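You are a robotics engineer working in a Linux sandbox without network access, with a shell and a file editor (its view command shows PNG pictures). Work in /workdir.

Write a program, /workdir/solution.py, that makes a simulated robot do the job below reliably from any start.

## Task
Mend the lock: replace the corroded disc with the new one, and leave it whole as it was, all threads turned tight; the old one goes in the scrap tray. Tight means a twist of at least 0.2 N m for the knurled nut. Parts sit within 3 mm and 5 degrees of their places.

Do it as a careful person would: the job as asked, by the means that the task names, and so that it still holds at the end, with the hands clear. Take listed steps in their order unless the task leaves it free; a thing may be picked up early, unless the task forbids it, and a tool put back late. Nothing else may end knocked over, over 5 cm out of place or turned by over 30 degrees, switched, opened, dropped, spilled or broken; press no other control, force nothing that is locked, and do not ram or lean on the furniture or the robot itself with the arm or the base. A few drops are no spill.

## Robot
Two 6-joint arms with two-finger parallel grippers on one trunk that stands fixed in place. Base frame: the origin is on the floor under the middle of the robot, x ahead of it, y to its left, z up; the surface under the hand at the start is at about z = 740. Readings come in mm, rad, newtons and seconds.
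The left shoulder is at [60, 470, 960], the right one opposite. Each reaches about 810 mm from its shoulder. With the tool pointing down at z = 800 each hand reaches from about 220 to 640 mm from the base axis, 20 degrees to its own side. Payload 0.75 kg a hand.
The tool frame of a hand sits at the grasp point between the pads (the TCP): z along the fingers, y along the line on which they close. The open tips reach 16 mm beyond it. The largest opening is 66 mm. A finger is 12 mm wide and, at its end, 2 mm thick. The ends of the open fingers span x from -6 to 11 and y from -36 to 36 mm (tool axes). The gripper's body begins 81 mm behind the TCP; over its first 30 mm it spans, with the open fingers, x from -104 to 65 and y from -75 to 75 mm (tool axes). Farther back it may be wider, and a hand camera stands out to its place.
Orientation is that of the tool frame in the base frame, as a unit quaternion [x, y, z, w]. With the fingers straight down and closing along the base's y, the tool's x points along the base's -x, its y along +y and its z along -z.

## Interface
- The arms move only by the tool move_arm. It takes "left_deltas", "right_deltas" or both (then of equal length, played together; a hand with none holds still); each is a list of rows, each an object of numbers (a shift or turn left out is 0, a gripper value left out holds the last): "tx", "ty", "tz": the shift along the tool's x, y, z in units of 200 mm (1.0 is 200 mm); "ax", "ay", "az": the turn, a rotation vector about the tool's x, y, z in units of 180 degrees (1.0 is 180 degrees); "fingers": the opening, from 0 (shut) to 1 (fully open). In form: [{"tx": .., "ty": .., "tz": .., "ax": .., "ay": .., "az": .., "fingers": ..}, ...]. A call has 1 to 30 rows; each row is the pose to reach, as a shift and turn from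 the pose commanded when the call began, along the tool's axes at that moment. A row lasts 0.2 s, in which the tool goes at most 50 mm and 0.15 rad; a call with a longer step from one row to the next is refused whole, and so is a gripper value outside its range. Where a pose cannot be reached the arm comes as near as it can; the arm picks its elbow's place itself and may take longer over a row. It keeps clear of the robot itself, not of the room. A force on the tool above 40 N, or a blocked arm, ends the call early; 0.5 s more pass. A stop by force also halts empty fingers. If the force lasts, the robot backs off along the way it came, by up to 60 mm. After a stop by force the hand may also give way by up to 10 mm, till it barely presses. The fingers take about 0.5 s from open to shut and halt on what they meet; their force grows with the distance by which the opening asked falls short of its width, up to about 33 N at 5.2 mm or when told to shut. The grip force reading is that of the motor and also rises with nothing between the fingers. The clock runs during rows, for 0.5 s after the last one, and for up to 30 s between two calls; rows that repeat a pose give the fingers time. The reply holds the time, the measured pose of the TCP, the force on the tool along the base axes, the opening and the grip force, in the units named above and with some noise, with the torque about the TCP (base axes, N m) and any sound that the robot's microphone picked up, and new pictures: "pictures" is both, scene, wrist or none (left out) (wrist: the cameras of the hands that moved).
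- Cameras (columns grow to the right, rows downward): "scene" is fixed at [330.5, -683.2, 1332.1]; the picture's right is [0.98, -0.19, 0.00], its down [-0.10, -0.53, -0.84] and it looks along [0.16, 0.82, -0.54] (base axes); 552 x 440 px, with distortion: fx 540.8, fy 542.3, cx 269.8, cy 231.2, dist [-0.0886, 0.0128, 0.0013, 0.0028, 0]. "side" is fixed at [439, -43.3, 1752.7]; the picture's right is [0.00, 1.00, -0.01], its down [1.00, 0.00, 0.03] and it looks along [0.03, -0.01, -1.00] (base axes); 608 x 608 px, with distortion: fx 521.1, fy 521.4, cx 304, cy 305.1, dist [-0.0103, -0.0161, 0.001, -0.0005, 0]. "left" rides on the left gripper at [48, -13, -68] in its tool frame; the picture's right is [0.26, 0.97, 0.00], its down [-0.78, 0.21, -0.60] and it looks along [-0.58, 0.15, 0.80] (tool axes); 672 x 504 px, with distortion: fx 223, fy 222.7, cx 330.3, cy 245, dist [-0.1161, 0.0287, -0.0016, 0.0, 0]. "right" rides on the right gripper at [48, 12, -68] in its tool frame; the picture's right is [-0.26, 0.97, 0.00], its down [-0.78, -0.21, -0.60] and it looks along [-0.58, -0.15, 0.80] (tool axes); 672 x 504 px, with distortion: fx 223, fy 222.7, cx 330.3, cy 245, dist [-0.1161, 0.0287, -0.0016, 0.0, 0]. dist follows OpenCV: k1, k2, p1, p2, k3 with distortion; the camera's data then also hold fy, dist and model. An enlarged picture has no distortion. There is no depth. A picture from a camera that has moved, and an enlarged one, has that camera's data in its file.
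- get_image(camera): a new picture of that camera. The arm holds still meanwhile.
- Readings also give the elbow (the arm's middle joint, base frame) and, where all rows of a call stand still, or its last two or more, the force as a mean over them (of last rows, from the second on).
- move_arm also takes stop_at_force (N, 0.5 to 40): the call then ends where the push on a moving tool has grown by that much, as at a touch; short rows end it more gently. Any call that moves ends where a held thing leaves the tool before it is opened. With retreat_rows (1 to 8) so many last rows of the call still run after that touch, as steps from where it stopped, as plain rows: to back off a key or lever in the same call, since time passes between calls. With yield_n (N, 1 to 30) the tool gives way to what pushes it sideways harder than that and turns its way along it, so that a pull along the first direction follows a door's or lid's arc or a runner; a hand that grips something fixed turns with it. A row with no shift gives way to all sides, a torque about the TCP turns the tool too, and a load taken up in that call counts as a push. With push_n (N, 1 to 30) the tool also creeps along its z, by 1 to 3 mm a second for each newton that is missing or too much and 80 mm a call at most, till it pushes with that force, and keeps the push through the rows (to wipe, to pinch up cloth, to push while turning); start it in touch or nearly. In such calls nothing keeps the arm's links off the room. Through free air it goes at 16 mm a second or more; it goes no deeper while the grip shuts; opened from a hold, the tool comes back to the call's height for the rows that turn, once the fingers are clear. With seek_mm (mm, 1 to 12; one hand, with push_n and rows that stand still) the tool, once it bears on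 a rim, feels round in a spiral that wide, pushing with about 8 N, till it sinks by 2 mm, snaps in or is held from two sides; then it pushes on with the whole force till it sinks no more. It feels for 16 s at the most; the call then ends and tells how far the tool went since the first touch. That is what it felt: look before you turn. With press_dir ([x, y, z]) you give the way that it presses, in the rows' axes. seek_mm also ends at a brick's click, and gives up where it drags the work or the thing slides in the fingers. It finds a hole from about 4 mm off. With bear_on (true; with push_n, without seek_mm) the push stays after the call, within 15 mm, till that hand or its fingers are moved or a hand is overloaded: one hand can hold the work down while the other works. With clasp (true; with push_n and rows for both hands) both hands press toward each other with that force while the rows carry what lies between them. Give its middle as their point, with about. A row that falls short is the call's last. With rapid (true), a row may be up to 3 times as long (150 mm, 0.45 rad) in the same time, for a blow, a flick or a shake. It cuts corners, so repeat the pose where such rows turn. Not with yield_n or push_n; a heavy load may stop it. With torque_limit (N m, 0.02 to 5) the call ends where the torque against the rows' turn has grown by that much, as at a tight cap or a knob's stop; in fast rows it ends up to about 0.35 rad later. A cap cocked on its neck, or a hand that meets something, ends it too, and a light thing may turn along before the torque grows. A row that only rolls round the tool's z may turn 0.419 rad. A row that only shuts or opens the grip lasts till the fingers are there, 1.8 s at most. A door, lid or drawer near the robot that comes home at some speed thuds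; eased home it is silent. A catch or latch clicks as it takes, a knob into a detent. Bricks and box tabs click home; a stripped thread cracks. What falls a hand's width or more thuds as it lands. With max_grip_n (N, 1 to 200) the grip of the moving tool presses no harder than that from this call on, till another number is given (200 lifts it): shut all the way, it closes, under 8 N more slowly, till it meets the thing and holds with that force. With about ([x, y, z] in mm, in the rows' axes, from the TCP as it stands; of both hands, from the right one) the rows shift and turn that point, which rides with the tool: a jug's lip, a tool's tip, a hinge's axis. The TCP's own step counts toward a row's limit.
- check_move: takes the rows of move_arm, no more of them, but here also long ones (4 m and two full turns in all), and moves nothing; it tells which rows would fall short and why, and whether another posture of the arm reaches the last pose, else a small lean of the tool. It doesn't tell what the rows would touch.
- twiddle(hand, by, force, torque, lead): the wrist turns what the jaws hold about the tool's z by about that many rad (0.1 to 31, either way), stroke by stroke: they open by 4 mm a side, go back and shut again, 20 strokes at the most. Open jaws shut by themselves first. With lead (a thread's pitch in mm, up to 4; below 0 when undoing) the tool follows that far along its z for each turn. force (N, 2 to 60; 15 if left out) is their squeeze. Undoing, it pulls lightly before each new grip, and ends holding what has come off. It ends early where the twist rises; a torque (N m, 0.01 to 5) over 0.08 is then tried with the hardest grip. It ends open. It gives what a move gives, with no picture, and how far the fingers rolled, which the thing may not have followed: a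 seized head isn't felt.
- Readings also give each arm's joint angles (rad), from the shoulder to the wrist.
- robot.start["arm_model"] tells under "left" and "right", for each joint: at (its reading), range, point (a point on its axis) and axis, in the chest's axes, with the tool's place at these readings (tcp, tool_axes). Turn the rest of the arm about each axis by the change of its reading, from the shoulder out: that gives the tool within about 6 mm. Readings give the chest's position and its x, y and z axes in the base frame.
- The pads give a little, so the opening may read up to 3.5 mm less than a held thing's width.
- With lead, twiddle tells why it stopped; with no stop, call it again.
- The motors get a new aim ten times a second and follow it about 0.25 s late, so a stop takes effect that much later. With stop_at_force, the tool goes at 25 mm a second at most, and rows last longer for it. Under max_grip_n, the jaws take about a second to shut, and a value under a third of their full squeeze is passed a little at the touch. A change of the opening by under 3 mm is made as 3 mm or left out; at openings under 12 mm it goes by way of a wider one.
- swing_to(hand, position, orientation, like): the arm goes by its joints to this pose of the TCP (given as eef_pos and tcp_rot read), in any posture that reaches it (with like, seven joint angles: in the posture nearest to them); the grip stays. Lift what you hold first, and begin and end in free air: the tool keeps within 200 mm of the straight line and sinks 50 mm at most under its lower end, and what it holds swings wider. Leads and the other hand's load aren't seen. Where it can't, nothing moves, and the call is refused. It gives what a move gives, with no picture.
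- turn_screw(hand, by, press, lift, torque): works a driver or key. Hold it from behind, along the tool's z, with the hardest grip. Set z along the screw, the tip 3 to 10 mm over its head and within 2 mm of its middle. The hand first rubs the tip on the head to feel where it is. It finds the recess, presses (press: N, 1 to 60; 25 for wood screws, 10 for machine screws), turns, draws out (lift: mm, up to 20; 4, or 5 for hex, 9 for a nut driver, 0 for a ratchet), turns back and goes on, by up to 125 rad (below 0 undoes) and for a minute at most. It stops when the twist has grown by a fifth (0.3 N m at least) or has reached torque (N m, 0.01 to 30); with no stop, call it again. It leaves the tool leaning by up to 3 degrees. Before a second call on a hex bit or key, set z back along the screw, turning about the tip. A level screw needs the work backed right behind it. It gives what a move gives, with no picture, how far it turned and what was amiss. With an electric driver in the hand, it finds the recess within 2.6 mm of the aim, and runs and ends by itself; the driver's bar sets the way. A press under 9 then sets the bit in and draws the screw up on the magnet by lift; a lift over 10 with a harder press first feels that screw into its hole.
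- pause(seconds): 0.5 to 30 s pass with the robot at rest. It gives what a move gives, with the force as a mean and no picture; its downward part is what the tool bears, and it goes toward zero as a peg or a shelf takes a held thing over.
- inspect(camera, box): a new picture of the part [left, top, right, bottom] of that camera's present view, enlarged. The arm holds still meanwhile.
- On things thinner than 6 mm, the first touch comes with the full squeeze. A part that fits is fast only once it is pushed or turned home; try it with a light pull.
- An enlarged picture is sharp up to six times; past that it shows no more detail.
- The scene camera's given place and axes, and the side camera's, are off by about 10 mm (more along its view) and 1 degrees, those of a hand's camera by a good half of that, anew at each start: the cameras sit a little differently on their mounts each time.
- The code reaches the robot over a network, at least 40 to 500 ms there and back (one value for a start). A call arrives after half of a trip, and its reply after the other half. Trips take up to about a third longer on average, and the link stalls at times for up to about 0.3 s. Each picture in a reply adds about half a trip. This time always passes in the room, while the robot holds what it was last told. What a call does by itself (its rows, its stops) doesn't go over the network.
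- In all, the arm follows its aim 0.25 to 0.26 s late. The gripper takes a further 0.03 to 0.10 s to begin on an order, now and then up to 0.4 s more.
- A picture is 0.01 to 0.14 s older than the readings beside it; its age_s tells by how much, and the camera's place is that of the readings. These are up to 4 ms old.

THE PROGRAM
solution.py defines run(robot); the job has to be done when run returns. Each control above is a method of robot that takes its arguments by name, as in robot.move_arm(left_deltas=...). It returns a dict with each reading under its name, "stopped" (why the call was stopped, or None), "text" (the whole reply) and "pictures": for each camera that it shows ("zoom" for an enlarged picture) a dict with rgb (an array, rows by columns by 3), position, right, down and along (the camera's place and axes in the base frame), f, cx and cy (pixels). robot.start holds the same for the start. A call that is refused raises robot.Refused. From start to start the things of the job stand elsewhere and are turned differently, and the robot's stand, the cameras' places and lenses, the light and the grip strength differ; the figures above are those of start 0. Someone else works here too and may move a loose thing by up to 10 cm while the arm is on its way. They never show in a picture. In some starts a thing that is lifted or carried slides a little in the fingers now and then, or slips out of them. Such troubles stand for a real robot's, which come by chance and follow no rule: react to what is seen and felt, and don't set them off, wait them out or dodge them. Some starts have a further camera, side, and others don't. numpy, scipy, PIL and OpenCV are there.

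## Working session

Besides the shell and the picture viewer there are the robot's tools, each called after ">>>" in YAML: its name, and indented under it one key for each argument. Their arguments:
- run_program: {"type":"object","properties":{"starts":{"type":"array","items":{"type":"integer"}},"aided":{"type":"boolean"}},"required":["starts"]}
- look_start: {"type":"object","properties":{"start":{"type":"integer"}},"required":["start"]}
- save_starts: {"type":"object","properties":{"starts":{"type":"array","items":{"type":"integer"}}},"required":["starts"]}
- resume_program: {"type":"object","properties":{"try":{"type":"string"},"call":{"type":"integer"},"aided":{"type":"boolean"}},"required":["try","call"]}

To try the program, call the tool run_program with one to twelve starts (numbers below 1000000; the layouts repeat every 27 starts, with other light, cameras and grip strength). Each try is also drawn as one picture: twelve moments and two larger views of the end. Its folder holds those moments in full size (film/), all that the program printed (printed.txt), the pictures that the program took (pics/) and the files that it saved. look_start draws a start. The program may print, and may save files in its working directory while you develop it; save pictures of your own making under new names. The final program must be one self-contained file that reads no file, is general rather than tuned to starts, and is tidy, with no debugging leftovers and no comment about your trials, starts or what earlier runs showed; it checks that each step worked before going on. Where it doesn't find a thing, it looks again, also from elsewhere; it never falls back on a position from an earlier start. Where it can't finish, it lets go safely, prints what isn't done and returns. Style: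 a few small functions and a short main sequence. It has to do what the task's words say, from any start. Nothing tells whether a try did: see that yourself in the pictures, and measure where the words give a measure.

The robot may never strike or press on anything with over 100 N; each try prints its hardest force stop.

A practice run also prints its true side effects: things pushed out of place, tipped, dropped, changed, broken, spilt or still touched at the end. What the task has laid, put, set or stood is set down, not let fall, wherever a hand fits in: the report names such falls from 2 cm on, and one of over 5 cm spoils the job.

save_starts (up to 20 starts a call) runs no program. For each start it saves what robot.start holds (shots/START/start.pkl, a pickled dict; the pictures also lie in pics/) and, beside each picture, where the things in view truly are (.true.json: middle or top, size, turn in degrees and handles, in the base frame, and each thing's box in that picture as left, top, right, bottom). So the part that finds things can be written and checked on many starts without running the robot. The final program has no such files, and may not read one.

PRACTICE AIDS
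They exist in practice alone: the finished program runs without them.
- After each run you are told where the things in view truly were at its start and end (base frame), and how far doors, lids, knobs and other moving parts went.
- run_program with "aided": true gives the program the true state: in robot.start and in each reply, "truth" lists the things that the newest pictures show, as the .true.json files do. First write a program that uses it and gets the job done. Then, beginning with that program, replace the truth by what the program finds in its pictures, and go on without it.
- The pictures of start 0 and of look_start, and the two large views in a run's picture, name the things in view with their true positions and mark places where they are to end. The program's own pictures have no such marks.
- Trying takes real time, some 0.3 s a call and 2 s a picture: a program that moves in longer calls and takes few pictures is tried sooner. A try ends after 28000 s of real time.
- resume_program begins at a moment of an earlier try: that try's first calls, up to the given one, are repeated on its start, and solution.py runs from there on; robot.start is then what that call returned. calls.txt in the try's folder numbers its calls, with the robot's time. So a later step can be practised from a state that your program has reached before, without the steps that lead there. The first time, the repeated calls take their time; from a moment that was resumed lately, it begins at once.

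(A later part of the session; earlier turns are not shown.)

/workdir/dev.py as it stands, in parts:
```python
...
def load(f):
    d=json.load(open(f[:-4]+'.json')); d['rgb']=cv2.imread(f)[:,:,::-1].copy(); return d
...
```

```bash
cd /workdir && cat src/parts.py src/chart.py src/chain.py src/dev2.py; cat dv.sh tr.py
```

```text
# Colours against the table's own, as logarithms: red over green, green over blue, and green.
TINTS = {"table": (0, 0, 0), "shade": (0.04, 0.1, -0.45), "paper": (-0.03, -0.14, 0.07), "wood": (0.22, 0.3, -0.6),
         "orange": (0.43, 0.78, -0.4), "brass": (0.26, 0.89, -0.71), "green": (-0.65, 0.07, -0.45),
         "red": (1.05, -0.04, -1.14), "grey": (0.03, -0.06, -0.55), "black": (0.02, -0.12, -1.26)}


@dataclass(eq=False)
class Kind:
    """A sort of thing. Its origin is the middle of its underside; x points to its key, a notch or a mark."""
    name: str
    colour: str
    body: list
    key: Solid = None
    hold: float = 0.0       # height of the fingertips on it
    width: float = 0.0
    opening: float = 0.0
    headings: tuple = tuple(range(-180, 180, 10))       # ways in which it lies firmly in the fingers
    on_lock: tuple = ()     # those that suit on the lock, where not all do
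    catch: float = 0.0      # height over its seat at which it meets the tip of its pin
    rest: float = 0.0       # height over its seat to which it slides by itself

    @property
    def solids(self):
        return self.body + [self.key] * (self.key is not None)

    @property
    def size(self):
        """Half its depth, half its length, and its height."""
        return np.vstack([solid.corners for solid in self.body]).max(0)

    @property
    def oblong(self):
        return self.size[1] > 1.2 * self.size[0]

    def bulk(self, margin=0.0):
        """A plain solid round it."""
        depth, length, height = self.size + margin
        return Solid(block(depth, length, -margin, height) if self.oblong
                     else drum((depth, -margin), (depth, height), count=16))


def face(corners, cue, spacing=1.0):
    """A flat mark, hole or face on a part, which hides nothing."""
    return Solid([(x, y, z - k) for x, y, z in corners for k in (0, 0.01)], cue, spacing, opaque=False)


def slot(inner, outer, half, height):
    return [(x, y, height) for x in (inner, outer) for y in (-half, half)]


def disc(name, colour, cue):
    body = [Solid(drum((15, 0), (15, 9)), cue, 1.5), Solid(drum((7, 9), (7, 12))),
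            face(drum((15, 9.02)), ANY, 1.5), face(drum((3.5, 12.02), count=20), ANY)]
    return Kind(name, colour, body, face(slot(9.5, 14.8, 2.5, 9.05), ANY, 0.6), hold=3.5, width=30, opening=38,
                headings=tuple(np.arange(-157.5, 180, 45)), on_lock=(-67.5, 67.5), catch=27)


DISC, NEW_DISC = disc("disc", "brass", ANY), disc("new disc", "brass", WARM)
OLD_DISC = disc("corroded disc", "green", COOL)
KNOB = Kind("knob", "orange", [Solid(drum((12.62, 0), (12.62, 10.5), (12.23, 14.8), (11.76, 16.42)), WARM, 1.5)],
            face(slot(3.0, 11.0, 0.94, 16.9), COOL, 0.6), hold=4.5, width=25, opening=40, catch=9, rest=1.3)
NUT = Kind("nut", "grey", [Solid(drum((14, 4), (14, 14)), ANY, 2.5), face(drum((13.9, 14.05)), ANY, 1.5),
                           face(drum((3.25, 14.05), count=20), DARK)], hold=6, width=28, opening=42, catch=11, rest=6)
COVER = Kind("cover", "black", [Solid(block(26.75, 104.1, 0, 17.5), DULL, 3)], hold=4, width=54, opening=66,
             headings=(-90, 90), catch=12.5)
TRAY = Kind("scrap tray", "red", [Solid(block(45, 60, 0, 22))])
TRAY_FLOOR = 4.0

# The lock's own frame lies on the table under the middle of the cover; y runs from the nut to the knobs.
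DISC_SEAT, COVER_SEAT, NUT_SEAT, KNOB_SEAT = 33.0, 32.0, 50.0, 51.0
WOOD = Solid(block(41.2, 124.8, 0, 27.5, (28.4, 0.9)), WARM, 3)
WOOD_BULK = Solid(WOOD.corners)
SHUT = Solid(block(26.75, 104.1, 29, 49.5), DULL, 3)
PLATE = Solid(block(26.7, 104, 29, 32.3), COOL, 3)
FENCE = Solid([(x, y, z) for x in (19.2, 23) for y in (-60.5, 88.4) for z in (32, 35.1)], DARK, 3)
PIN = [Solid(drum((3, 33), (3, 58.5), (2, 60), count=16)), face(drum((2, 60.1), count=16), ANY, 0.7)]
TABS = Solid(block(12, 148, 0, 8))


def shifted(solids, offset):
    return [Solid(solid.corners + offset, solid.cue, solid.spacing, solid.opaque) for solid in solids]


def matcher(view, solids, others, numerals=None):
    """What a fit goes by: the outline of these solids and, given their height, the cover's numerals."""
    def match(seen, reach):
        matches = edge_matches(view, seen, outline(solids, seen, others), reach)
        if numerals is None:
            return matches
        above = [solid for solid in solids if solid.corners[:, 2].max() > numerals + 1]
        return np.vstack([matches, numeral_matches(view, seen, numerals, [(above, seen), *others], 1.5 * reach)])
    return match


def keyed(view, seen, kind, others):
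    """The part turned about its axis to where its notch or mark shows, and how clearly it does."""
    edges = kind.key.outline(inverse(seen)[:3, 3])
    turned, merits = [seen @ upright((0, 0, 0), yaw) for yaw in np.radians(np.arange(0, 360, 2))], []
    for option in turned:
        spots, normals = across(view, option, edges)
        width = 0.6 * view.focal[0] / option[2, 3]
        inner, outer = view.sample(spots - width * normals), view.sample(spots + width * normals)
        clear = np.minimum(np.linalg.norm(inner - outer, axis=1) / 25, 1) * agreement(inner, outer, edges[:, 6:])
        merits.append(np.mean(clear * (edges[:, 0] < edges[:, 0].max() - 0.1)))
    merits = np.array(merits) * ~hidden(np.array([carried(option, edges[:, :3].mean(0)) for option in turned]), others)
    return turned[merits.argmax()], merits.max()


def fit_part(view, start, kind, others, reach, tilt):
    """A part's pose in the camera's frame, from a start that is right to within reach (mm).

    Also gives the share of its outline that was found, and how clearly its key shows.
    """
    middle, scale = (0, 0, kind.size[2] / 2), view.focal[0] / start[2, 3]
    shifts = lattice((reach, reach, min(reach, 6)), max(0.6, reach / 12))
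    seen, _ = best_shift(view, start, outline(kind.body, start, others), shifts, max(3, 0.8 * scale))
    match = matcher(view, kind.body, others, 18 if kind is COVER else None)
    leeway = [4, 4, 4, tilt, tilt, 0.05 if kind is COVER else 1e-3]
    seen, share = fit(view, seen, match, leeway, (14, 9, 6, 4, 3), middle)
    if kind.key is None or share < 0.3:
        return seen, share, 1.0
    seen, clear = keyed(view, seen, kind, others)
    leeway = [1, 1, 1, tilt / 3, tilt / 3, 0.1]
    return fit(view, seen, matcher(view, kind.solids, others), leeway, (4, 3, 3), middle)[0], share, clear


CELL = 2.0
CELLS = np.stack(np.meshgrid(np.arange(120, 760, CELL), np.arange(-600, 600, CELL), indexing="ij"), -1)
UNSEEN = -1
BARE = ("table", "shade")


def colour_number(name):
    return list(TINTS).index(name)


def chart(view, eye, others, height):
    """The name of the colour, by number, that a picture shows in each cell of a level plane."""
    points = carried(inverse(eye), np.dstack([CELLS, np.full(CELLS.shape[:2], height)]))
    spots = view.pixels(points)
    shown = view.shows(spots, 4) & (spots[..., 1] < 0.7 * view.size[1]) & (points[..., 2] > 20)
    shown[shown] = ~hidden(points[shown], others)
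    colours = np.log(view.sample(spots, view.rgb)[shown] + 8.0)
    lit = colours[:, 1] >= np.percentile(colours[:, 1], 30)
    tints = (colours - np.median(colours[lit], axis=0)) @ np.array([[1, 0, 0], [-1, 1, 1], [0, -1, 0]])
    apart = np.linalg.norm((tints[:, None] - np.array(list(TINTS.values()))) / (0.1, 0.14, 0.35), axis=2)
    names = np.full(shown.shape, UNSEEN)
    names[shown] = apart.argmin(1)
    return names


def votes(charts, *colours):
    """For each cell: 1 where the charts show one of these colours, -1 where another, 0 where none shows it."""
    charts = np.array(charts)
    seen = (charts != UNSEEN).sum(0)
    alike = np.isin(charts, [colour_number(name) for name in colours]).sum(0)
    return ((2 * alike - seen) / np.maximum(seen, 1)).astype(np.float32)


def footprint(kind, yaw, margin):
    """The cells that a thing covers, with a margin, round the middle of a square."""
    half = int(np.linalg.norm(kind.size[:2]) / CELL) + 25
    corners = (kind.body[0].corners @ turn(UP * yaw).T)[:, 1::-1] / CELL + half
    outside = np.ones((2 * half + 1,) * 2, np.uint8)
    cv2.fillConvexPoly(outside, cv2.convexHull(corners.round().astype(np.int32)), 0)
    return (cv2.distanceTransform(outside, cv2.DIST_L2, 5) * CELL <= margin).astype(np.float32)


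def likeness(names, kind, ground):
    """For each cell: how well a thing of this kind there, lying on this ground, explains a chart; and its yaw."""
    alike, bare = votes([names], kind.colour), votes([names], *ground)
    yaws = np.radians(np.arange(-90, 90, 4)) if kind.oblong else np.zeros(1)
    merits = []
    for yaw in yaws:
        inside, ring = footprint(kind, yaw, 0), footprint(kind, yaw, 16) - footprint(kind, yaw, 6)
        merits.append(0.7 * cv2.filter2D(alike, -1, inside / inside.sum(), borderType=cv2.BORDER_CONSTANT)
                      + 0.3 * cv2.filter2D(bare, -1, ring / ring.sum(), borderType=cv2.BORDER_CONSTANT))
    return np.max(merits, 0), yaws[np.argmax(merits, 0)]


def distances(place):
    return np.linalg.norm(CELLS - place[:2, 3], axis=2)


def knob_rows(names, table):
    """Poses that the lock could have, by three orange knobs in a row on this chart."""
    orange = np.isin(names, [colour_number("orange"), colour_number("brass")]).astype(np.uint8)
    _, _, stats, middles = cv2.connectedComponentsWithStats(orange)
    knobs = middles[(stats[:, 4] * CELL ** 2 > 200) & (stats[:, 4] * CELL ** 2 < 1300), ::-1] * CELL + CELLS[0, 0]
    for first, middle, last in itertools.permutations(knobs, 3):
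        along = first - last
        if np.linalg.norm(first + last - 2 * middle) < 12 and abs(np.linalg.norm(along) - np.ptp(SPINDLES)) < 12:
            yield upright((*middle, table), np.arctan2(-along[0], along[1])) @ pose((0, -SPINDLES[1], 0))


def levelled(points, places):
    """The upright pose that best carries these points onto those places."""
    a, b = points - points.mean(0), places - places.mean(0)
    yaw = np.arctan2(np.cross(a, b)[:, 2].sum(), (a * b)[:, :2].sum())
    return upright(places.mean(0) - turn(UP * yaw) @ points.mean(0), yaw)


class Chain:
    """The six moving joints of one arm."""
    MOVING = [0, 1, 3, 4, 5, 6]

    def __init__(self, model, chest):
        self.rest = np.array(model["at"])[self.MOVING]
        self.range = np.array(model["range"])[self.MOVING]
        self.points = carried(chest, np.array(model["point"])[self.MOVING])
        self.axes = unit(np.array(model["axis"])[self.MOVING]) @ chest[:3, :3].T
        self.tool = chest @ pose(model["tcp"], Rotation.from_matrix(np.array(model["tool_axes"]).T).as_matrix())

    def frames(self, joints):
        links = [np.eye(4)]
        for point, axes in zip(self.points, turn(self.axes * (joints - self.rest)[:, None])):
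            links.append(links[-1] @ pose(point - axes @ point, axes))
        return links

    def pose(self, joints):
        return self.frames(joints)[-1] @ self.tool

    def slopes(self, joints):
        """The tool's shift and turn for a turn of each joint, and the tool's pose."""
        links = self.frames(joints)
        tool = links[-1] @ self.tool
        axes = np.array([link[:3, :3] @ axis for link, axis in zip(links, self.axes)])
        points = np.array([carried(link, point) for link, point in zip(links, self.points)])
        return np.vstack([np.cross(axes, tool[:3, 3] - points).T, axes.T]), tool

    def solve(self, goal, near):
        """Joint angles for a pose of the tool, or None where it is out of reach."""
        joints = np.array(near, float)
        for _ in range(40):
            slopes, tool = self.slopes(joints)
            step = np.linalg.lstsq(slopes, gap(tool, goal), rcond=1e-9)[0]
            size = np.abs(step).max()
            joints = np.clip(joints + step * min(1.0, 0.25 / (size + 1e-12)), *self.range.T)
            if size < 1e-6:
                return joints
        return None


def leaning(place, heading, lean):
    """Tool pose with the fingers down, their tips swung out toward the heading."""
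    return pose(place, turn(UP * heading) @ turn([0, -lean, 0]) @ np.diag([-1.0, 1.0, -1.0]))


def short_steps(chain, start, aims, spin):
    """The same way through these joint aims, in steps that fit in a row."""
    for aim in aims:
        step = gap(chain.pose(start), chain.pose(aim))
        count = int(max(np.linalg.norm(step[:3]) / 44, np.linalg.norm(step[3:]) / spin)) + 1
        yield from np.linspace(start, aim, count + 1)[1:]
        start = aim


import pickle, time
np.set_printoptions(precision=1, suppress=True, linewidth=200)
RECORD=[]; COUNT={'calls':0,'draw':0,'t0':time.time()}; RESUME=None
class Counting:
    def __init__(s,robot): s.r=robot; s.start=robot.start; s.Refused=robot.Refused; s.last=robot.start; s.truth=None
    def __getattr__(s,name):
        def call(**kw):
            COUNT['calls']+=1; s.last=getattr(s.r,name)(**kw)
            if s.last.get('truth'): s.truth=s.last['truth']
            return s.last
        return call
OUT=open('dev.txt','w')
def SAY(*a): print(f"[{COUNT['calls']}]",*a,file=OUT,flush=True)
def LOG(h,kind,x):
    e=dict(call=COUNT['calls'],kind=kind,side=h.side,aim=h.aim.copy(),joints=h.joints.copy(),read=h.read.copy(),now=h.now,lead=h.lead.copy(),mount=h.mount.copy(),opening=h.opening,force=h.force,torque=h.torque,load=h.load,part=h.part and h.part.kind.name,truth=h.robot.last.get('truth'))
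    if kind=='send':
        e['time']=x['time']; heard=[l for l in x['text'].split('\n') if l.startswith('heard')]
        if x['stopped'] or heard: SAY('!!',h.side,'t',x['time'],h.now[:3,3],'F',h.force,'w',h.opening,x['stopped'],heard)
    RECORD.append(e)
def DRAW(view,seen,m,label):
    im=view.rgb.copy()
    if len(m):
        ok=(m[:,7]>0)&(np.abs(misses(view,seen,m))<1.5)
        for p,o in zip(view.pixels(carried(seen,m[:,:3])),ok): cv2.circle(im,(int(p[0]*16),int(p[1]*16)),14,(0,255,0) if o else (255,0,0),-1,cv2.LINE_AA,4)
    cv2.putText(im,label,(5,im.shape[0]-8),0,0.5,(255,0,255),2); COUNT['draw']+=1
    cv2.imwrite(f"d{COUNT['calls']:04d}_{COUNT['draw']:03d}.jpg",im[:,:,::-1])
def NEAR(robot,name,p):
    name={'new disc':'disc','corroded disc':'disc'}.get(name,name)
    t=[t for t in (robot.last.get('truth') or []) if name in t['name'] and 'centre' in t and 'goal' not in t['name']]
    t=sorted(t,key=lambda t:np.linalg.norm(np.array(t['centre'])-p))[:1]
    return ' '.join(f"T{np.round(t['centre'],1)} z{t['foot_top_z'][0]} y{t['yaw']} t{t['tilt']}" for t in t)
def TRUTH(h): return NEAR(h.robot,h.part.kind.name,(h.now@h.load)[:3,3])
def NOTE_SIGHT(b,h,v,T,sh,match,reach):
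    d=gap(h.now,b.lock@inverse(T)@h.mount); SAY('  sight',h.side[0],reach,round(sh,2),d[:3],np.degrees(d[3:])); DRAW(v,T,match(T,3),f'sight {sh:.2f}')
def NOTE_LOAD(h,v,T,sh,cl):
    d=gap(h.now@h.load,h.eye@T); SAY('  load',h.part.kind.name,round(sh,2),round(float(cl),2),d[:3],np.degrees(d[3:]),'w',h.opening); DRAW(v,T,matcher(v,h.part.kind.solids,h.fingers())(T,3),f'load {sh:.2f}')
def NOTE_PART(h,part,v,T,sh,cl,others):
    Q=h.eye@T; d=gap(part.place,Q); SAY('  examine',part.kind.name,round(sh,2),round(float(cl),2),d[:3],np.degrees(d[3:]),'at',Q[:3,3],np.degrees(yaw_of(Q)).round(1),NEAR(h.robot,part.kind.name,Q[:3,3])); DRAW(v,T,matcher(v,part.kind.solids,others)(T,3),f'part {sh:.2f}')
KINDS={k.name:k for k in (DISC,NEW_DISC,OLD_DISC,KNOB,NUT,COVER,TRAY)}
def STATE(b):
    T=b.things(); ix=lambda L,x:None if x is None else L.index(x)
    return dict(calls=COUNT['calls'],lock=b.lock,table=b.table,bare=b.bare,busy=ix(b.hands,b.busy),old=ix(T,b.old_disc),
      things=[dict(kind=t.kind.name,offset=t.offset,fitted=t.fitted,place=t.place,error=t.error,fitting=t.fitting and (ix(b.hands,t.fitting[0]),t.fitting[1])) for t in T],
      hands=[{k:getattr(h,k) for k in ('aim','joints','read','lead','mount','opening','error','adrift')} for h in b.hands])
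STATES={}
def STEP(b,count,steps):
    if RESUME and count<RESUME[1]: return True
    if RESUME and count==RESUME[1]:
        s=pickle.load(open(f'/workdir/runs/{RESUME[0]}/states.pkl','rb'))[count]; T=b.things(); COUNT['calls']=s['calls']
        b.lock,b.table,b.bare=s['lock'],s['table'],s['bare']; b.busy=None if s['busy'] is None else b.hands[s['busy']]; b.old_disc=None if s['old'] is None else T[s['old']]
        for t,d in zip(T,s['things']):
            t.__dict__.update(d); t.kind=KINDS[d['kind']]; t.fitting=d['fitting'] and (b.hands[d['fitting'][0]],d['fitting'][1])
        for h,d in zip(b.hands,s['hands']): h.__dict__.update(d)
    STATES[count]=pickle.loads(pickle.dumps(STATE(b))); pickle.dump(STATES,open('states.pkl','wb')); pickle.dump(RECORD,open('log.pkl','wb'))
    SAY('=====',count,steps[count][0],'t',b.hands[0].robot.last.get('time'),'real',round(time.time()-COUNT['t0']))
    if count==STOP_AT: raise SystemExit
STOP_AT=None
_run=run
def run(robot):
    if RESUME: robot.start=pickle.load(open(f'/workdir/runs/{RESUME[0]}/start.pkl','rb'))
    pickle.dump(dict(robot.start),open('start.pkl','wb'))
    try: _run(Counting(robot))
    except SystemExit: pass
    finally: pickle.dump(RECORD,open('log.pkl','wb')); SAY('END real',round(time.time()-COUNT['t0']))
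#!/bin/bash
# dv.sh run [from-step [to-step]]
awk -v a=${2:-0} -v b=${3:-99} '/=====/{s=$3} s>=a && s<=b' runs/$1/dev.txt | sed 's/  */ /g; s/\[ /[/g; s/ \]/]/g; s/\. / /g; s/\.\]/]/g; s/\.0\b//g' | cut -c1-200
import sys,pickle,numpy as np
np.set_printoptions(precision=1,suppress=True,linewidth=200)
log=pickle.load(open(f'runs/{sys.argv[1]}/log.pkl','rb')); a,b=int(sys.argv[2]),int(sys.argv[3]); q=None
for e in log:
    if a<=e['call']<=b and e['kind']=='send':
        print(e['call'],e['side'][0],'now',e['now'][:3,3],'dq',None if q is None else np.round((e['joints']-q)*1e3).astype(int),'lead',np.round((e['aim']-e['joints'])*1e3).astype(int),'F',e['force'],'w',e['opening'],'B',np.round(e['lead'][:,:5].T*1e3).astype(int).tolist())
    if e['kind']=='send': q=e['joints']
```

```bash
cd /workdir && cat an26.py; cat dev.py; ls runs | tail -30; python3 - <<'E'
import pickle,numpy as np
np.set_printoptions(precision=2,suppress=True)
s=pickle.load(open('runs/028_start210/start.pkl','rb'))
for k,v in s['arm_model']['left'].items(): print(k,np.array(v))
E
```

```text
from dev import *
use('geo','chain')
np.set_printoptions(precision=2)
rows=[]
for ri,r in enumerate(sorted(glob.glob('runs/02[78]_*'))):
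    s=pickle.load(open(r+'/start.pkl','rb')); log=pickle.load(open(r+'/log.pkl','rb'))
    for side in ('left','right'):
        ch=Chain(s['arm_model'][side],pose(s['chest position'],np.array(s['chest axes']).T)); o=None
        for e in log:
            if e['side']!=side: continue
            lead=e['aim']-e['joints']
            if e['kind']=='send':
                if np.abs(lead[[3,5]]).max()>0.06: break
                if o is not None:
                    dq=e['joints']-o; F=ch.frames(e['joints']); P=np.array([carried(l,p) for l,p in zip(F,ch.points)]); d=unit(P[4,:2]-P[1,:2])
                    x=lambda p:(p[:2]-P[1,:2])@d
                    tip=e['read'][:3,3]
                    rows.append([ri*2+(side=='right'),e['call'],*dq,*lead,x(P[2]),x(P[4]),x(tip),e['now'][2,3],e['part']=='cover',e['part'] is not None,*e['force'],e['opening']])
            o=e['joints']
R=np.array(rows,float); np.save('v/leads.npy',R)
arm,dq,lead,xe,xw,xt,z,cov,held=R[:,0],R[:,2:8],R[:,8:14]*1e3,R[:,14],R[:,15],R[:,16],R[:,17],R[:,18],R[:,19]
clear=((z>815)|((np.abs(R[:,22])<4.5)&(np.abs(dq[:,1])>0.02)))&(np.abs(dq[:,5])<1.5)
for j,name,X in ((1,'shoulder',np.c_[xe,xw,xt-xw]),(2,'elbow',np.c_[xw-xe,xt-xw]),(4,'wrist',np.c_[xt-xw])):
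    for sg in (-1,1):
        m=clear&(sg*dq[:,j]>0.02)&(np.abs(dq[:,[1,2,4]]).max(1)<0.25)
        A=np.c_[np.ones(len(R)),X/100,cov*xt/500]; w=m.astype(float)
        for _ in range(8):
            c=np.linalg.lstsq(A*w[:,None],lead[:,j]*w,rcond=None)[0]; res=lead[:,j]-A@c; w=m/(1+(res/6)**2)
        off=np.array([np.median(res[m&(arm==a)]) if (m&(arm==a)).sum()>4 else np.nan for a in range(40)])
        r2=res-np.nan_to_num(off)[arm.astype(int)]
        print(name,sg,m.sum(),c,'mad',np.median(np.abs(res[m])).round(1),'own',np.median(np.abs(r2[m])).round(1),np.percentile(np.abs(r2[m]),90).round(1),'arm offsets',np.nanpercentile(off,[0,25,75,100]))
import json,pickle,sys,glob
import numpy as np,cv2
np.set_printoptions(precision=2, suppress=True, linewidth=170)
def load(f):
    d=json.load(open(f[:-4]+'.json')); d['rgb']=cv2.imread(f)[:,:,::-1].copy(); return d
def use(*names):
    g=sys._getframe(1).f_globals
    for n in names: exec(compile(open(f'/workdir/src/{n}.py').read(),n,'exec'),g)
def dots(im,uv,c,r=1):
    for p in np.asarray(uv).reshape(-1,2):
        if np.isfinite(p).all() and np.abs(p).max()<5000: cv2.circle(im,(int(p[0]*16),int(p[1]*16)),int(r*16),c,-1,cv2.LINE_AA,4)
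def sheet(fn,ims,n=3,w=560,labels=None):
    out=[]
    for k,im in enumerate(ims):
        h=int(w*0.76); s=min(w/im.shape[1],h/im.shape[0]); im=cv2.resize(im,None,fx=s,fy=s,interpolation=cv2.INTER_AREA if s<1 else cv2.INTER_CUBIC)
        c=np.zeros((h,w,3),np.uint8); c[:im.shape[0],:im.shape[1]]=im[:h,:w]
        if labels: cv2.putText(c,str(labels[k]),(5,18),0,0.55,(255,0,255),2)
        out.append(c)
    while len(out)%n: out.append(np.zeros_like(out[0]))
    cv2.imwrite(fn,np.vstack([np.hstack(out[i:i+n]) for i in range(0,len(out),n)])[:,:,::-1])
023_start2
024_start0
025_start0
025_start1
025_start2
025_start3
025_start4
025_start5
026_start3
027_start200
027_start201
027_start202
027_start203
027_start204
027_start205
027_start206
027_start207
028_start208
028_start209
028_start210
028_start211
028_start212
028_start213
028_start214
028_start215
028_start216
028_start217
028_start218
028_start219
029_start213
at [0.51 0.08 0.   1.45 0.   1.61 0.51]
range [[-3.05  3.05]
 [-1.82  1.22]
 [ 0.    0.  ]
 [ 0.03  3.11]
 [-3.05  3.05]
 [-1.83  2.2 ]
 [-3.05  3.05]]
point [[ 60.  470.  -48.1]
 [ 60.  470.    0. ]
 [ 60.  470.    0. ]
 [133.8 428.6 293.9]
 [308.2 330.9 300.3]
 [395.4 282.1 303.5]
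 [394.4 282.6 198.8]]
axis [[ 0.    0.   -1.  ]
 [ 0.49  0.87  0.  ]
 [ 0.    0.    0.  ]
 [ 0.49  0.87  0.  ]
 [-0.87  0.49 -0.03]
 [ 0.49  0.87 -0.  ]
 [ 0.01 -0.01  1.  ]]
slides [False False False False False False False]
tcp [393.6 283.1 103.8]
tool_axes [[-1.    0.    0.01]
 [ 0.    1.    0.01]
 [-0.01  0.01 -1.  ]]
```

```bash
cd /workdir && python3 an26.py; ./dv.sh 028_start214 5 6 | head -120
```

```text
shoulder -1 498 [-12.97  -4.48  -4.98  -0.78  -0.95] mad 1.9 own 1.7 5.4 arm offsets [-4.   -1.51  0.59  1.87]
shoulder 1 364 [ 6.14 -0.47 -2.06 -1.61 -2.21] mad 2.1 own 1.9 5.8 arm offsets [-10.33  -1.59   1.04   4.  ]
elbow -1 381 [-9.57 -1.04 -1.67  0.82] mad 3.4 own 3.2 10.7 arm offsets [-4.11 -1.16  1.27  4.07]
elbow 1 287 [ 5.56 -2.   -4.09  0.44] mad 3.4 own 3.2 9.7 arm offsets [-4.55 -1.09  3.31  8.04]
wrist -1 425 [-4.39 -1.04 -3.71] mad 3.9 own 3.5 9.7 arm offsets [-4.03 -2.85  2.71  6.26]
wrist 1 615 [ 3.42 -2.12  0.48] mad 3.1 own 3.0 8.2 arm offsets [-2.57 -0.92  1.68  2.97]
[87] ===== 5 take off the nut t 137.6 real 161
[87] grasp nut right 1 50 0.2
[91] sight r 12 0.87 [2.5 -0.2 -1.3] [0.3 0.6 -0.1]
[93] sight r 0 0.88 [-0.5 -0.4 0.4] [-0.1 -0.1 -0.1]
[94] examine nut 0.82 1 [-0.6 -0.3 0.8] [-0.2 0.7 0] at [466.3 -53.3 791.7] -0.2 T[467 -52 797] z790 y-90 t0
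[96] sight r 0 0.93 [-0.4 -0.6 0.4] [-0.1 0 -0.1]
[97] landed [-1.1 -0.1 -2.3]
[102] stroke 0.4 [1 -1 -0.7] [0.5 -0.5 -0.4] 25.1 -0.05 T[467 -51 797] z790 y50 t0
[106] stroke 0.8 [0.8 -1 -1] [0.9 -1 -0.9] 24.8 -0.05 T[467 -51 798] z791 y-173 t0
[110] stroke 1.1 [0.2 -0.6 0.6] [1 -1.3 -0.6] 24.8 -0.04 T[467 -52 798] z791 y-38 t0
[114] stroke 1.5 [-0 0 0.2] [1 -1.3 -0.5] 24.8 -0.08 T[467 -52 798] z791 y96 t0
[118] stroke 1.9 [0.3 -0.4 -1.4] [1.2 -1.5 -1.2] 24.8 -0.03 T[467 -52 799] z792 y-128 t0
[122] stroke 2.3 [0.2 -0 -1.3] [1.2 -1.5 -1.8] 24.8 -0.04 T[467 -52 799] z792 y6 t0
[126] stroke 2.7 [0.4 -0.5 -0.7] [1.4 -1.7 -2.2] 25.1 -0.05 T[467 -52 800] z793 y142 t0
[130] stroke 3.1 [-0.6 1.1 -0.4] [1.1 -1.2 -2.4] 25.1 -0.03 T[467 -51 800] z793 y-83 t0
[134] stroke 3.4 [-0.2 0.1 0.7] [1 -1.1 -2] 25.1 -0.08 T[467 -52 800] z793 y52 t0
[138] stroke 3.8 [0.3 -0 1.2] [1.2 -1.1 -1.4] 24.8 -0.06 T[467 -52 801] z794 y-173 t0
[142] stroke 4.2 [-0.2 0.6 0.8] [1.1 -0.8 -1] 25.1 -0.03 T[467 -51 801] z794 y-38 t0
[146] stroke 4.6 [-0.5 0.3 -0.5] [0.8 -0.7 -1.3] 25.1 -0.03 T[467 -52 801] z794 y97 t0
[150] stroke 5 [0.5 -0.7 0.2] [1.1 -1.1 -1.2] 24.8 -0.05 T[467 -52 802] z795 y-128 t0
[154] stroke 5.3 [-0.3 -0.1 -1.4] [1 -1.1 -1.9] 25.1 -0.03 T[467 -52 802] z795 y7 t0
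[158] stroke 5.7 [0.3 -0.3 1.7] [1.1 -1.3 -1] 24.8 -0.03 T[467 -52 803] z796 y141 t0
[162] stroke 6 [-0.3 0.9 -1.3] [1 -0.8 -1.7] 25.1 -0.01 T[467 -52 803] z796 y-82 t0
[166] stroke 6 [0.1 0.1 1.7] [1 -0.8 -0.8] 25.1 -0.04 T[467 -52 803] z796 y53 t1
[171] sight r 0 0.92 [1.3 0.1 -0.1] [0 0 0.7]
[172] load nut 0.97 1 [0.2 0.8 0.8] [0.2 0.3 -0] w 24.8
[172] off seat [0.5 0.1 6.7] [0.1 0.4 0.9] [-4.5 -4.5 -1] T[467 -51 803] z796 y73 t0
[173] trial lift [-0 -1.2 6.6] [0.5 1.3 -3.7]
[175] load nut 1 1 [-0.1 -0.1 0.1] [-0.3 0 0] w 24.8
[175] park nut 1.4 (array([396 , -240 , 740.9]), np.float64(-20))
[178] load nut 0.91 1 [-0.1 -0 0.1] [-0.1 0.1 0] w 24.8
[182] set down nut [0.5 -0.8 1] [-2.3 -2.1 11.2]
[185] ===== 6 take off the cover t 394.8 real 436
[185] grasp cover left 2 -90 0.3
[189] sight l 12 0.9 [0.5 -2.5 0.4] [-0.3 -1 0.6]
[191] sight l 0 0.91 [-0.3 -0.5 0.4] [0.1 -0 0.1]
[192] examine cover 0.98 1 [0.1 -0 0] [-0.1 -0 -0] at [467.2 21 772.9] -0.2 T[467 23 781] z772 y-91 t0
[194] sight l 0 0.88 [-0.2 0.3 -0] [0 -0.1 0]
[194] landed [-0 0.2 0.2]
[198] load cover 0.9 1 [-0 -0.2 -0.3] [1.3 -0 0.3] w 53.5
[198] park cover 3.8 (array([312 , 36 , 740.9]), np.float64(40))
[202] load cover 0.88 1 [0 0 -0] [-0 -0 0] w 53.5
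[207] set down cover [-1.4 -4.3 1.1] [-0.9 2.1 10.1]
```

```bash
cd /workdir && ls runs/029_start213; tail -50 runs/029_start213/dev.txt | cut -c1-200; tail -30 solution.py; ./dv.sh 028_start214 11 11 | grep -v stroke | tail -60
```

```text
calls.txt
film
film.png
pics
printed.txt
solution.py
import numpy as np
from scipy.spatial.transform import Rotation
def run(robot):
    last=[robot.start]
    def say(tag,r):
        last[0]=r
        t=[(t['yaw'],t['centre'][2]) for t in r.get('truth') or [] if 'nut' in t['name']]
        R=Rotation.from_quat(r['right_tcp_rot']).as_matrix()
        print(tag,round(np.degrees(np.arctan2(-R[1,0],-R[0,0])),1),r['right_torque'][2],r['right_grip_width'],t,r['stopped'] or '',[l for l in r['text'].split('\n') if 'heard' in l] or '')
    def roll(a):
        R=Rotation.from_quat(last[0]['right_tcp_rot']).as_matrix(); v=R.T@[0,0,a]/np.pi
        return robot.move_arm(right_deltas=[dict(ax=v[0],ay=v[1],az=v[2])],about=[3.6,0,16])
    def grip(f): say('grip',robot.move_arm(right_deltas=[dict(fingers=f)]*3,max_grip_n=200))
    grip(0.65); grip(0); n=0
    for k in range(30):
        say('on',roll(-0.04)); n+=1
        if last[0]['right_torque'][2]>0.55: break
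    say('ease',roll(0.05)); grip(0.65); grip(0)
    for k in range(24): say('off',roll(0.04))
[434] ===== 11 screw the nut tight t None real 842
[438] pick out nut 0.53 [396 -242] was [396.5 -240.8]
[440] examine nut 0.9 1 [-0.2 0.8 0.8] [0.2 0.6 0] at [395.8 -241.2 741.7] -20.2 T[396 -240 747] z740 y51 t0
[443] landed [0.3 0.1 -1.6]
[447] load nut 0.93 1 [0.8 0.7 -0.1] [0.2 0.6 0] w 24.8
[449] sight r 12 0.95 [-1.3 -3.6 0.8] [3 -0.9 0.5]
[452] sight r 0 1 [0.7 2.3 -1.6] [-0.7 0.3 -0.1]
[453] load nut 1 1 [-0 -0 0] [-0 -0 -0] w 24.8
[453] off seat [2.4 3.4 28.9] [-0.1 -0.1 -0.3] [2.2 0.7 1.3] T[469 -47 826] z818 y71 t2
[454] hover [-0.2 -0.1 -2.4] [1.7 1.7 0.2]
[456] sight r 0 0.93 [-0.4 0.4 0.8] [-1.1 0.1 -0.2]
[457] load nut 0.97 1 [0 0.1 -0] [0.2 0 -0] w 24.8
[457] off seat [-1.6 -0.4 10.6] [-1.3 0.3 0.1] [2.2 1.7 8.7] T[465 -51 807] z799 y71 t3
[460] sight r 0 0.93 [0.1 0.1 0.1] [-0.2 0.1 -0.1]
[461] load nut 0.99 1 [0 -0 -0] [-0.1 -0.1 0] w 24.8
[461] off seat [-1.1 -1.7 23.4] [-0.3 0.4 -0.2] [4.7 6.3 -2.5] T[466 -52 820] z812 y71 t1
[462] hover [0.1 -0.7 0.2] [0.6 0.4 0.8]
[466] sight r 0 0.93 [-0.1 -0.1 -0.1] [-0.5 0.1 -0.1]
[467] load nut 0.99 1 [0 0.3 -0.1] [1.1 0.2 -0] w 25.1
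[467] off seat [0.1 -1 6.5] [0.6 0.2 0.1] [1.4 3 10] T[467 -51 803] z796 y72 t0
[544] sight r 0 0.92 [0.7 -0.1 -0.3] [-0.1 0 -0.4]
[545] load nut 0.95 1 [0.8 -0.7 0.7] [0.8 0.1 -0] w 26.4
[545] off seat [0.4 -1.3 0.4] [0.5 0.2 -0.4] [3.9 3.9 -0.6] T[467 -52 797] z790 y66 t0
[549] tighten 0.38 23 26.4
[550] tighten 0.42 31 26.4
[555] sight r 0 0.89 [-0.7 3 0.1] [0.2 -2.1 0.1]
[556] examine nut 0.84 1 [0.3 0.1 0.1] [0.3 -1.6 -0] at [467.2 -52.9 791] -0.2 T[467 -52 797] z790 y64 t0
[556] CHECK nut True [0.3 0.1 0.1] -0 Falsetail: cannot open 'runs/029_start213/dev.txt' for reading: No such file or directory
```

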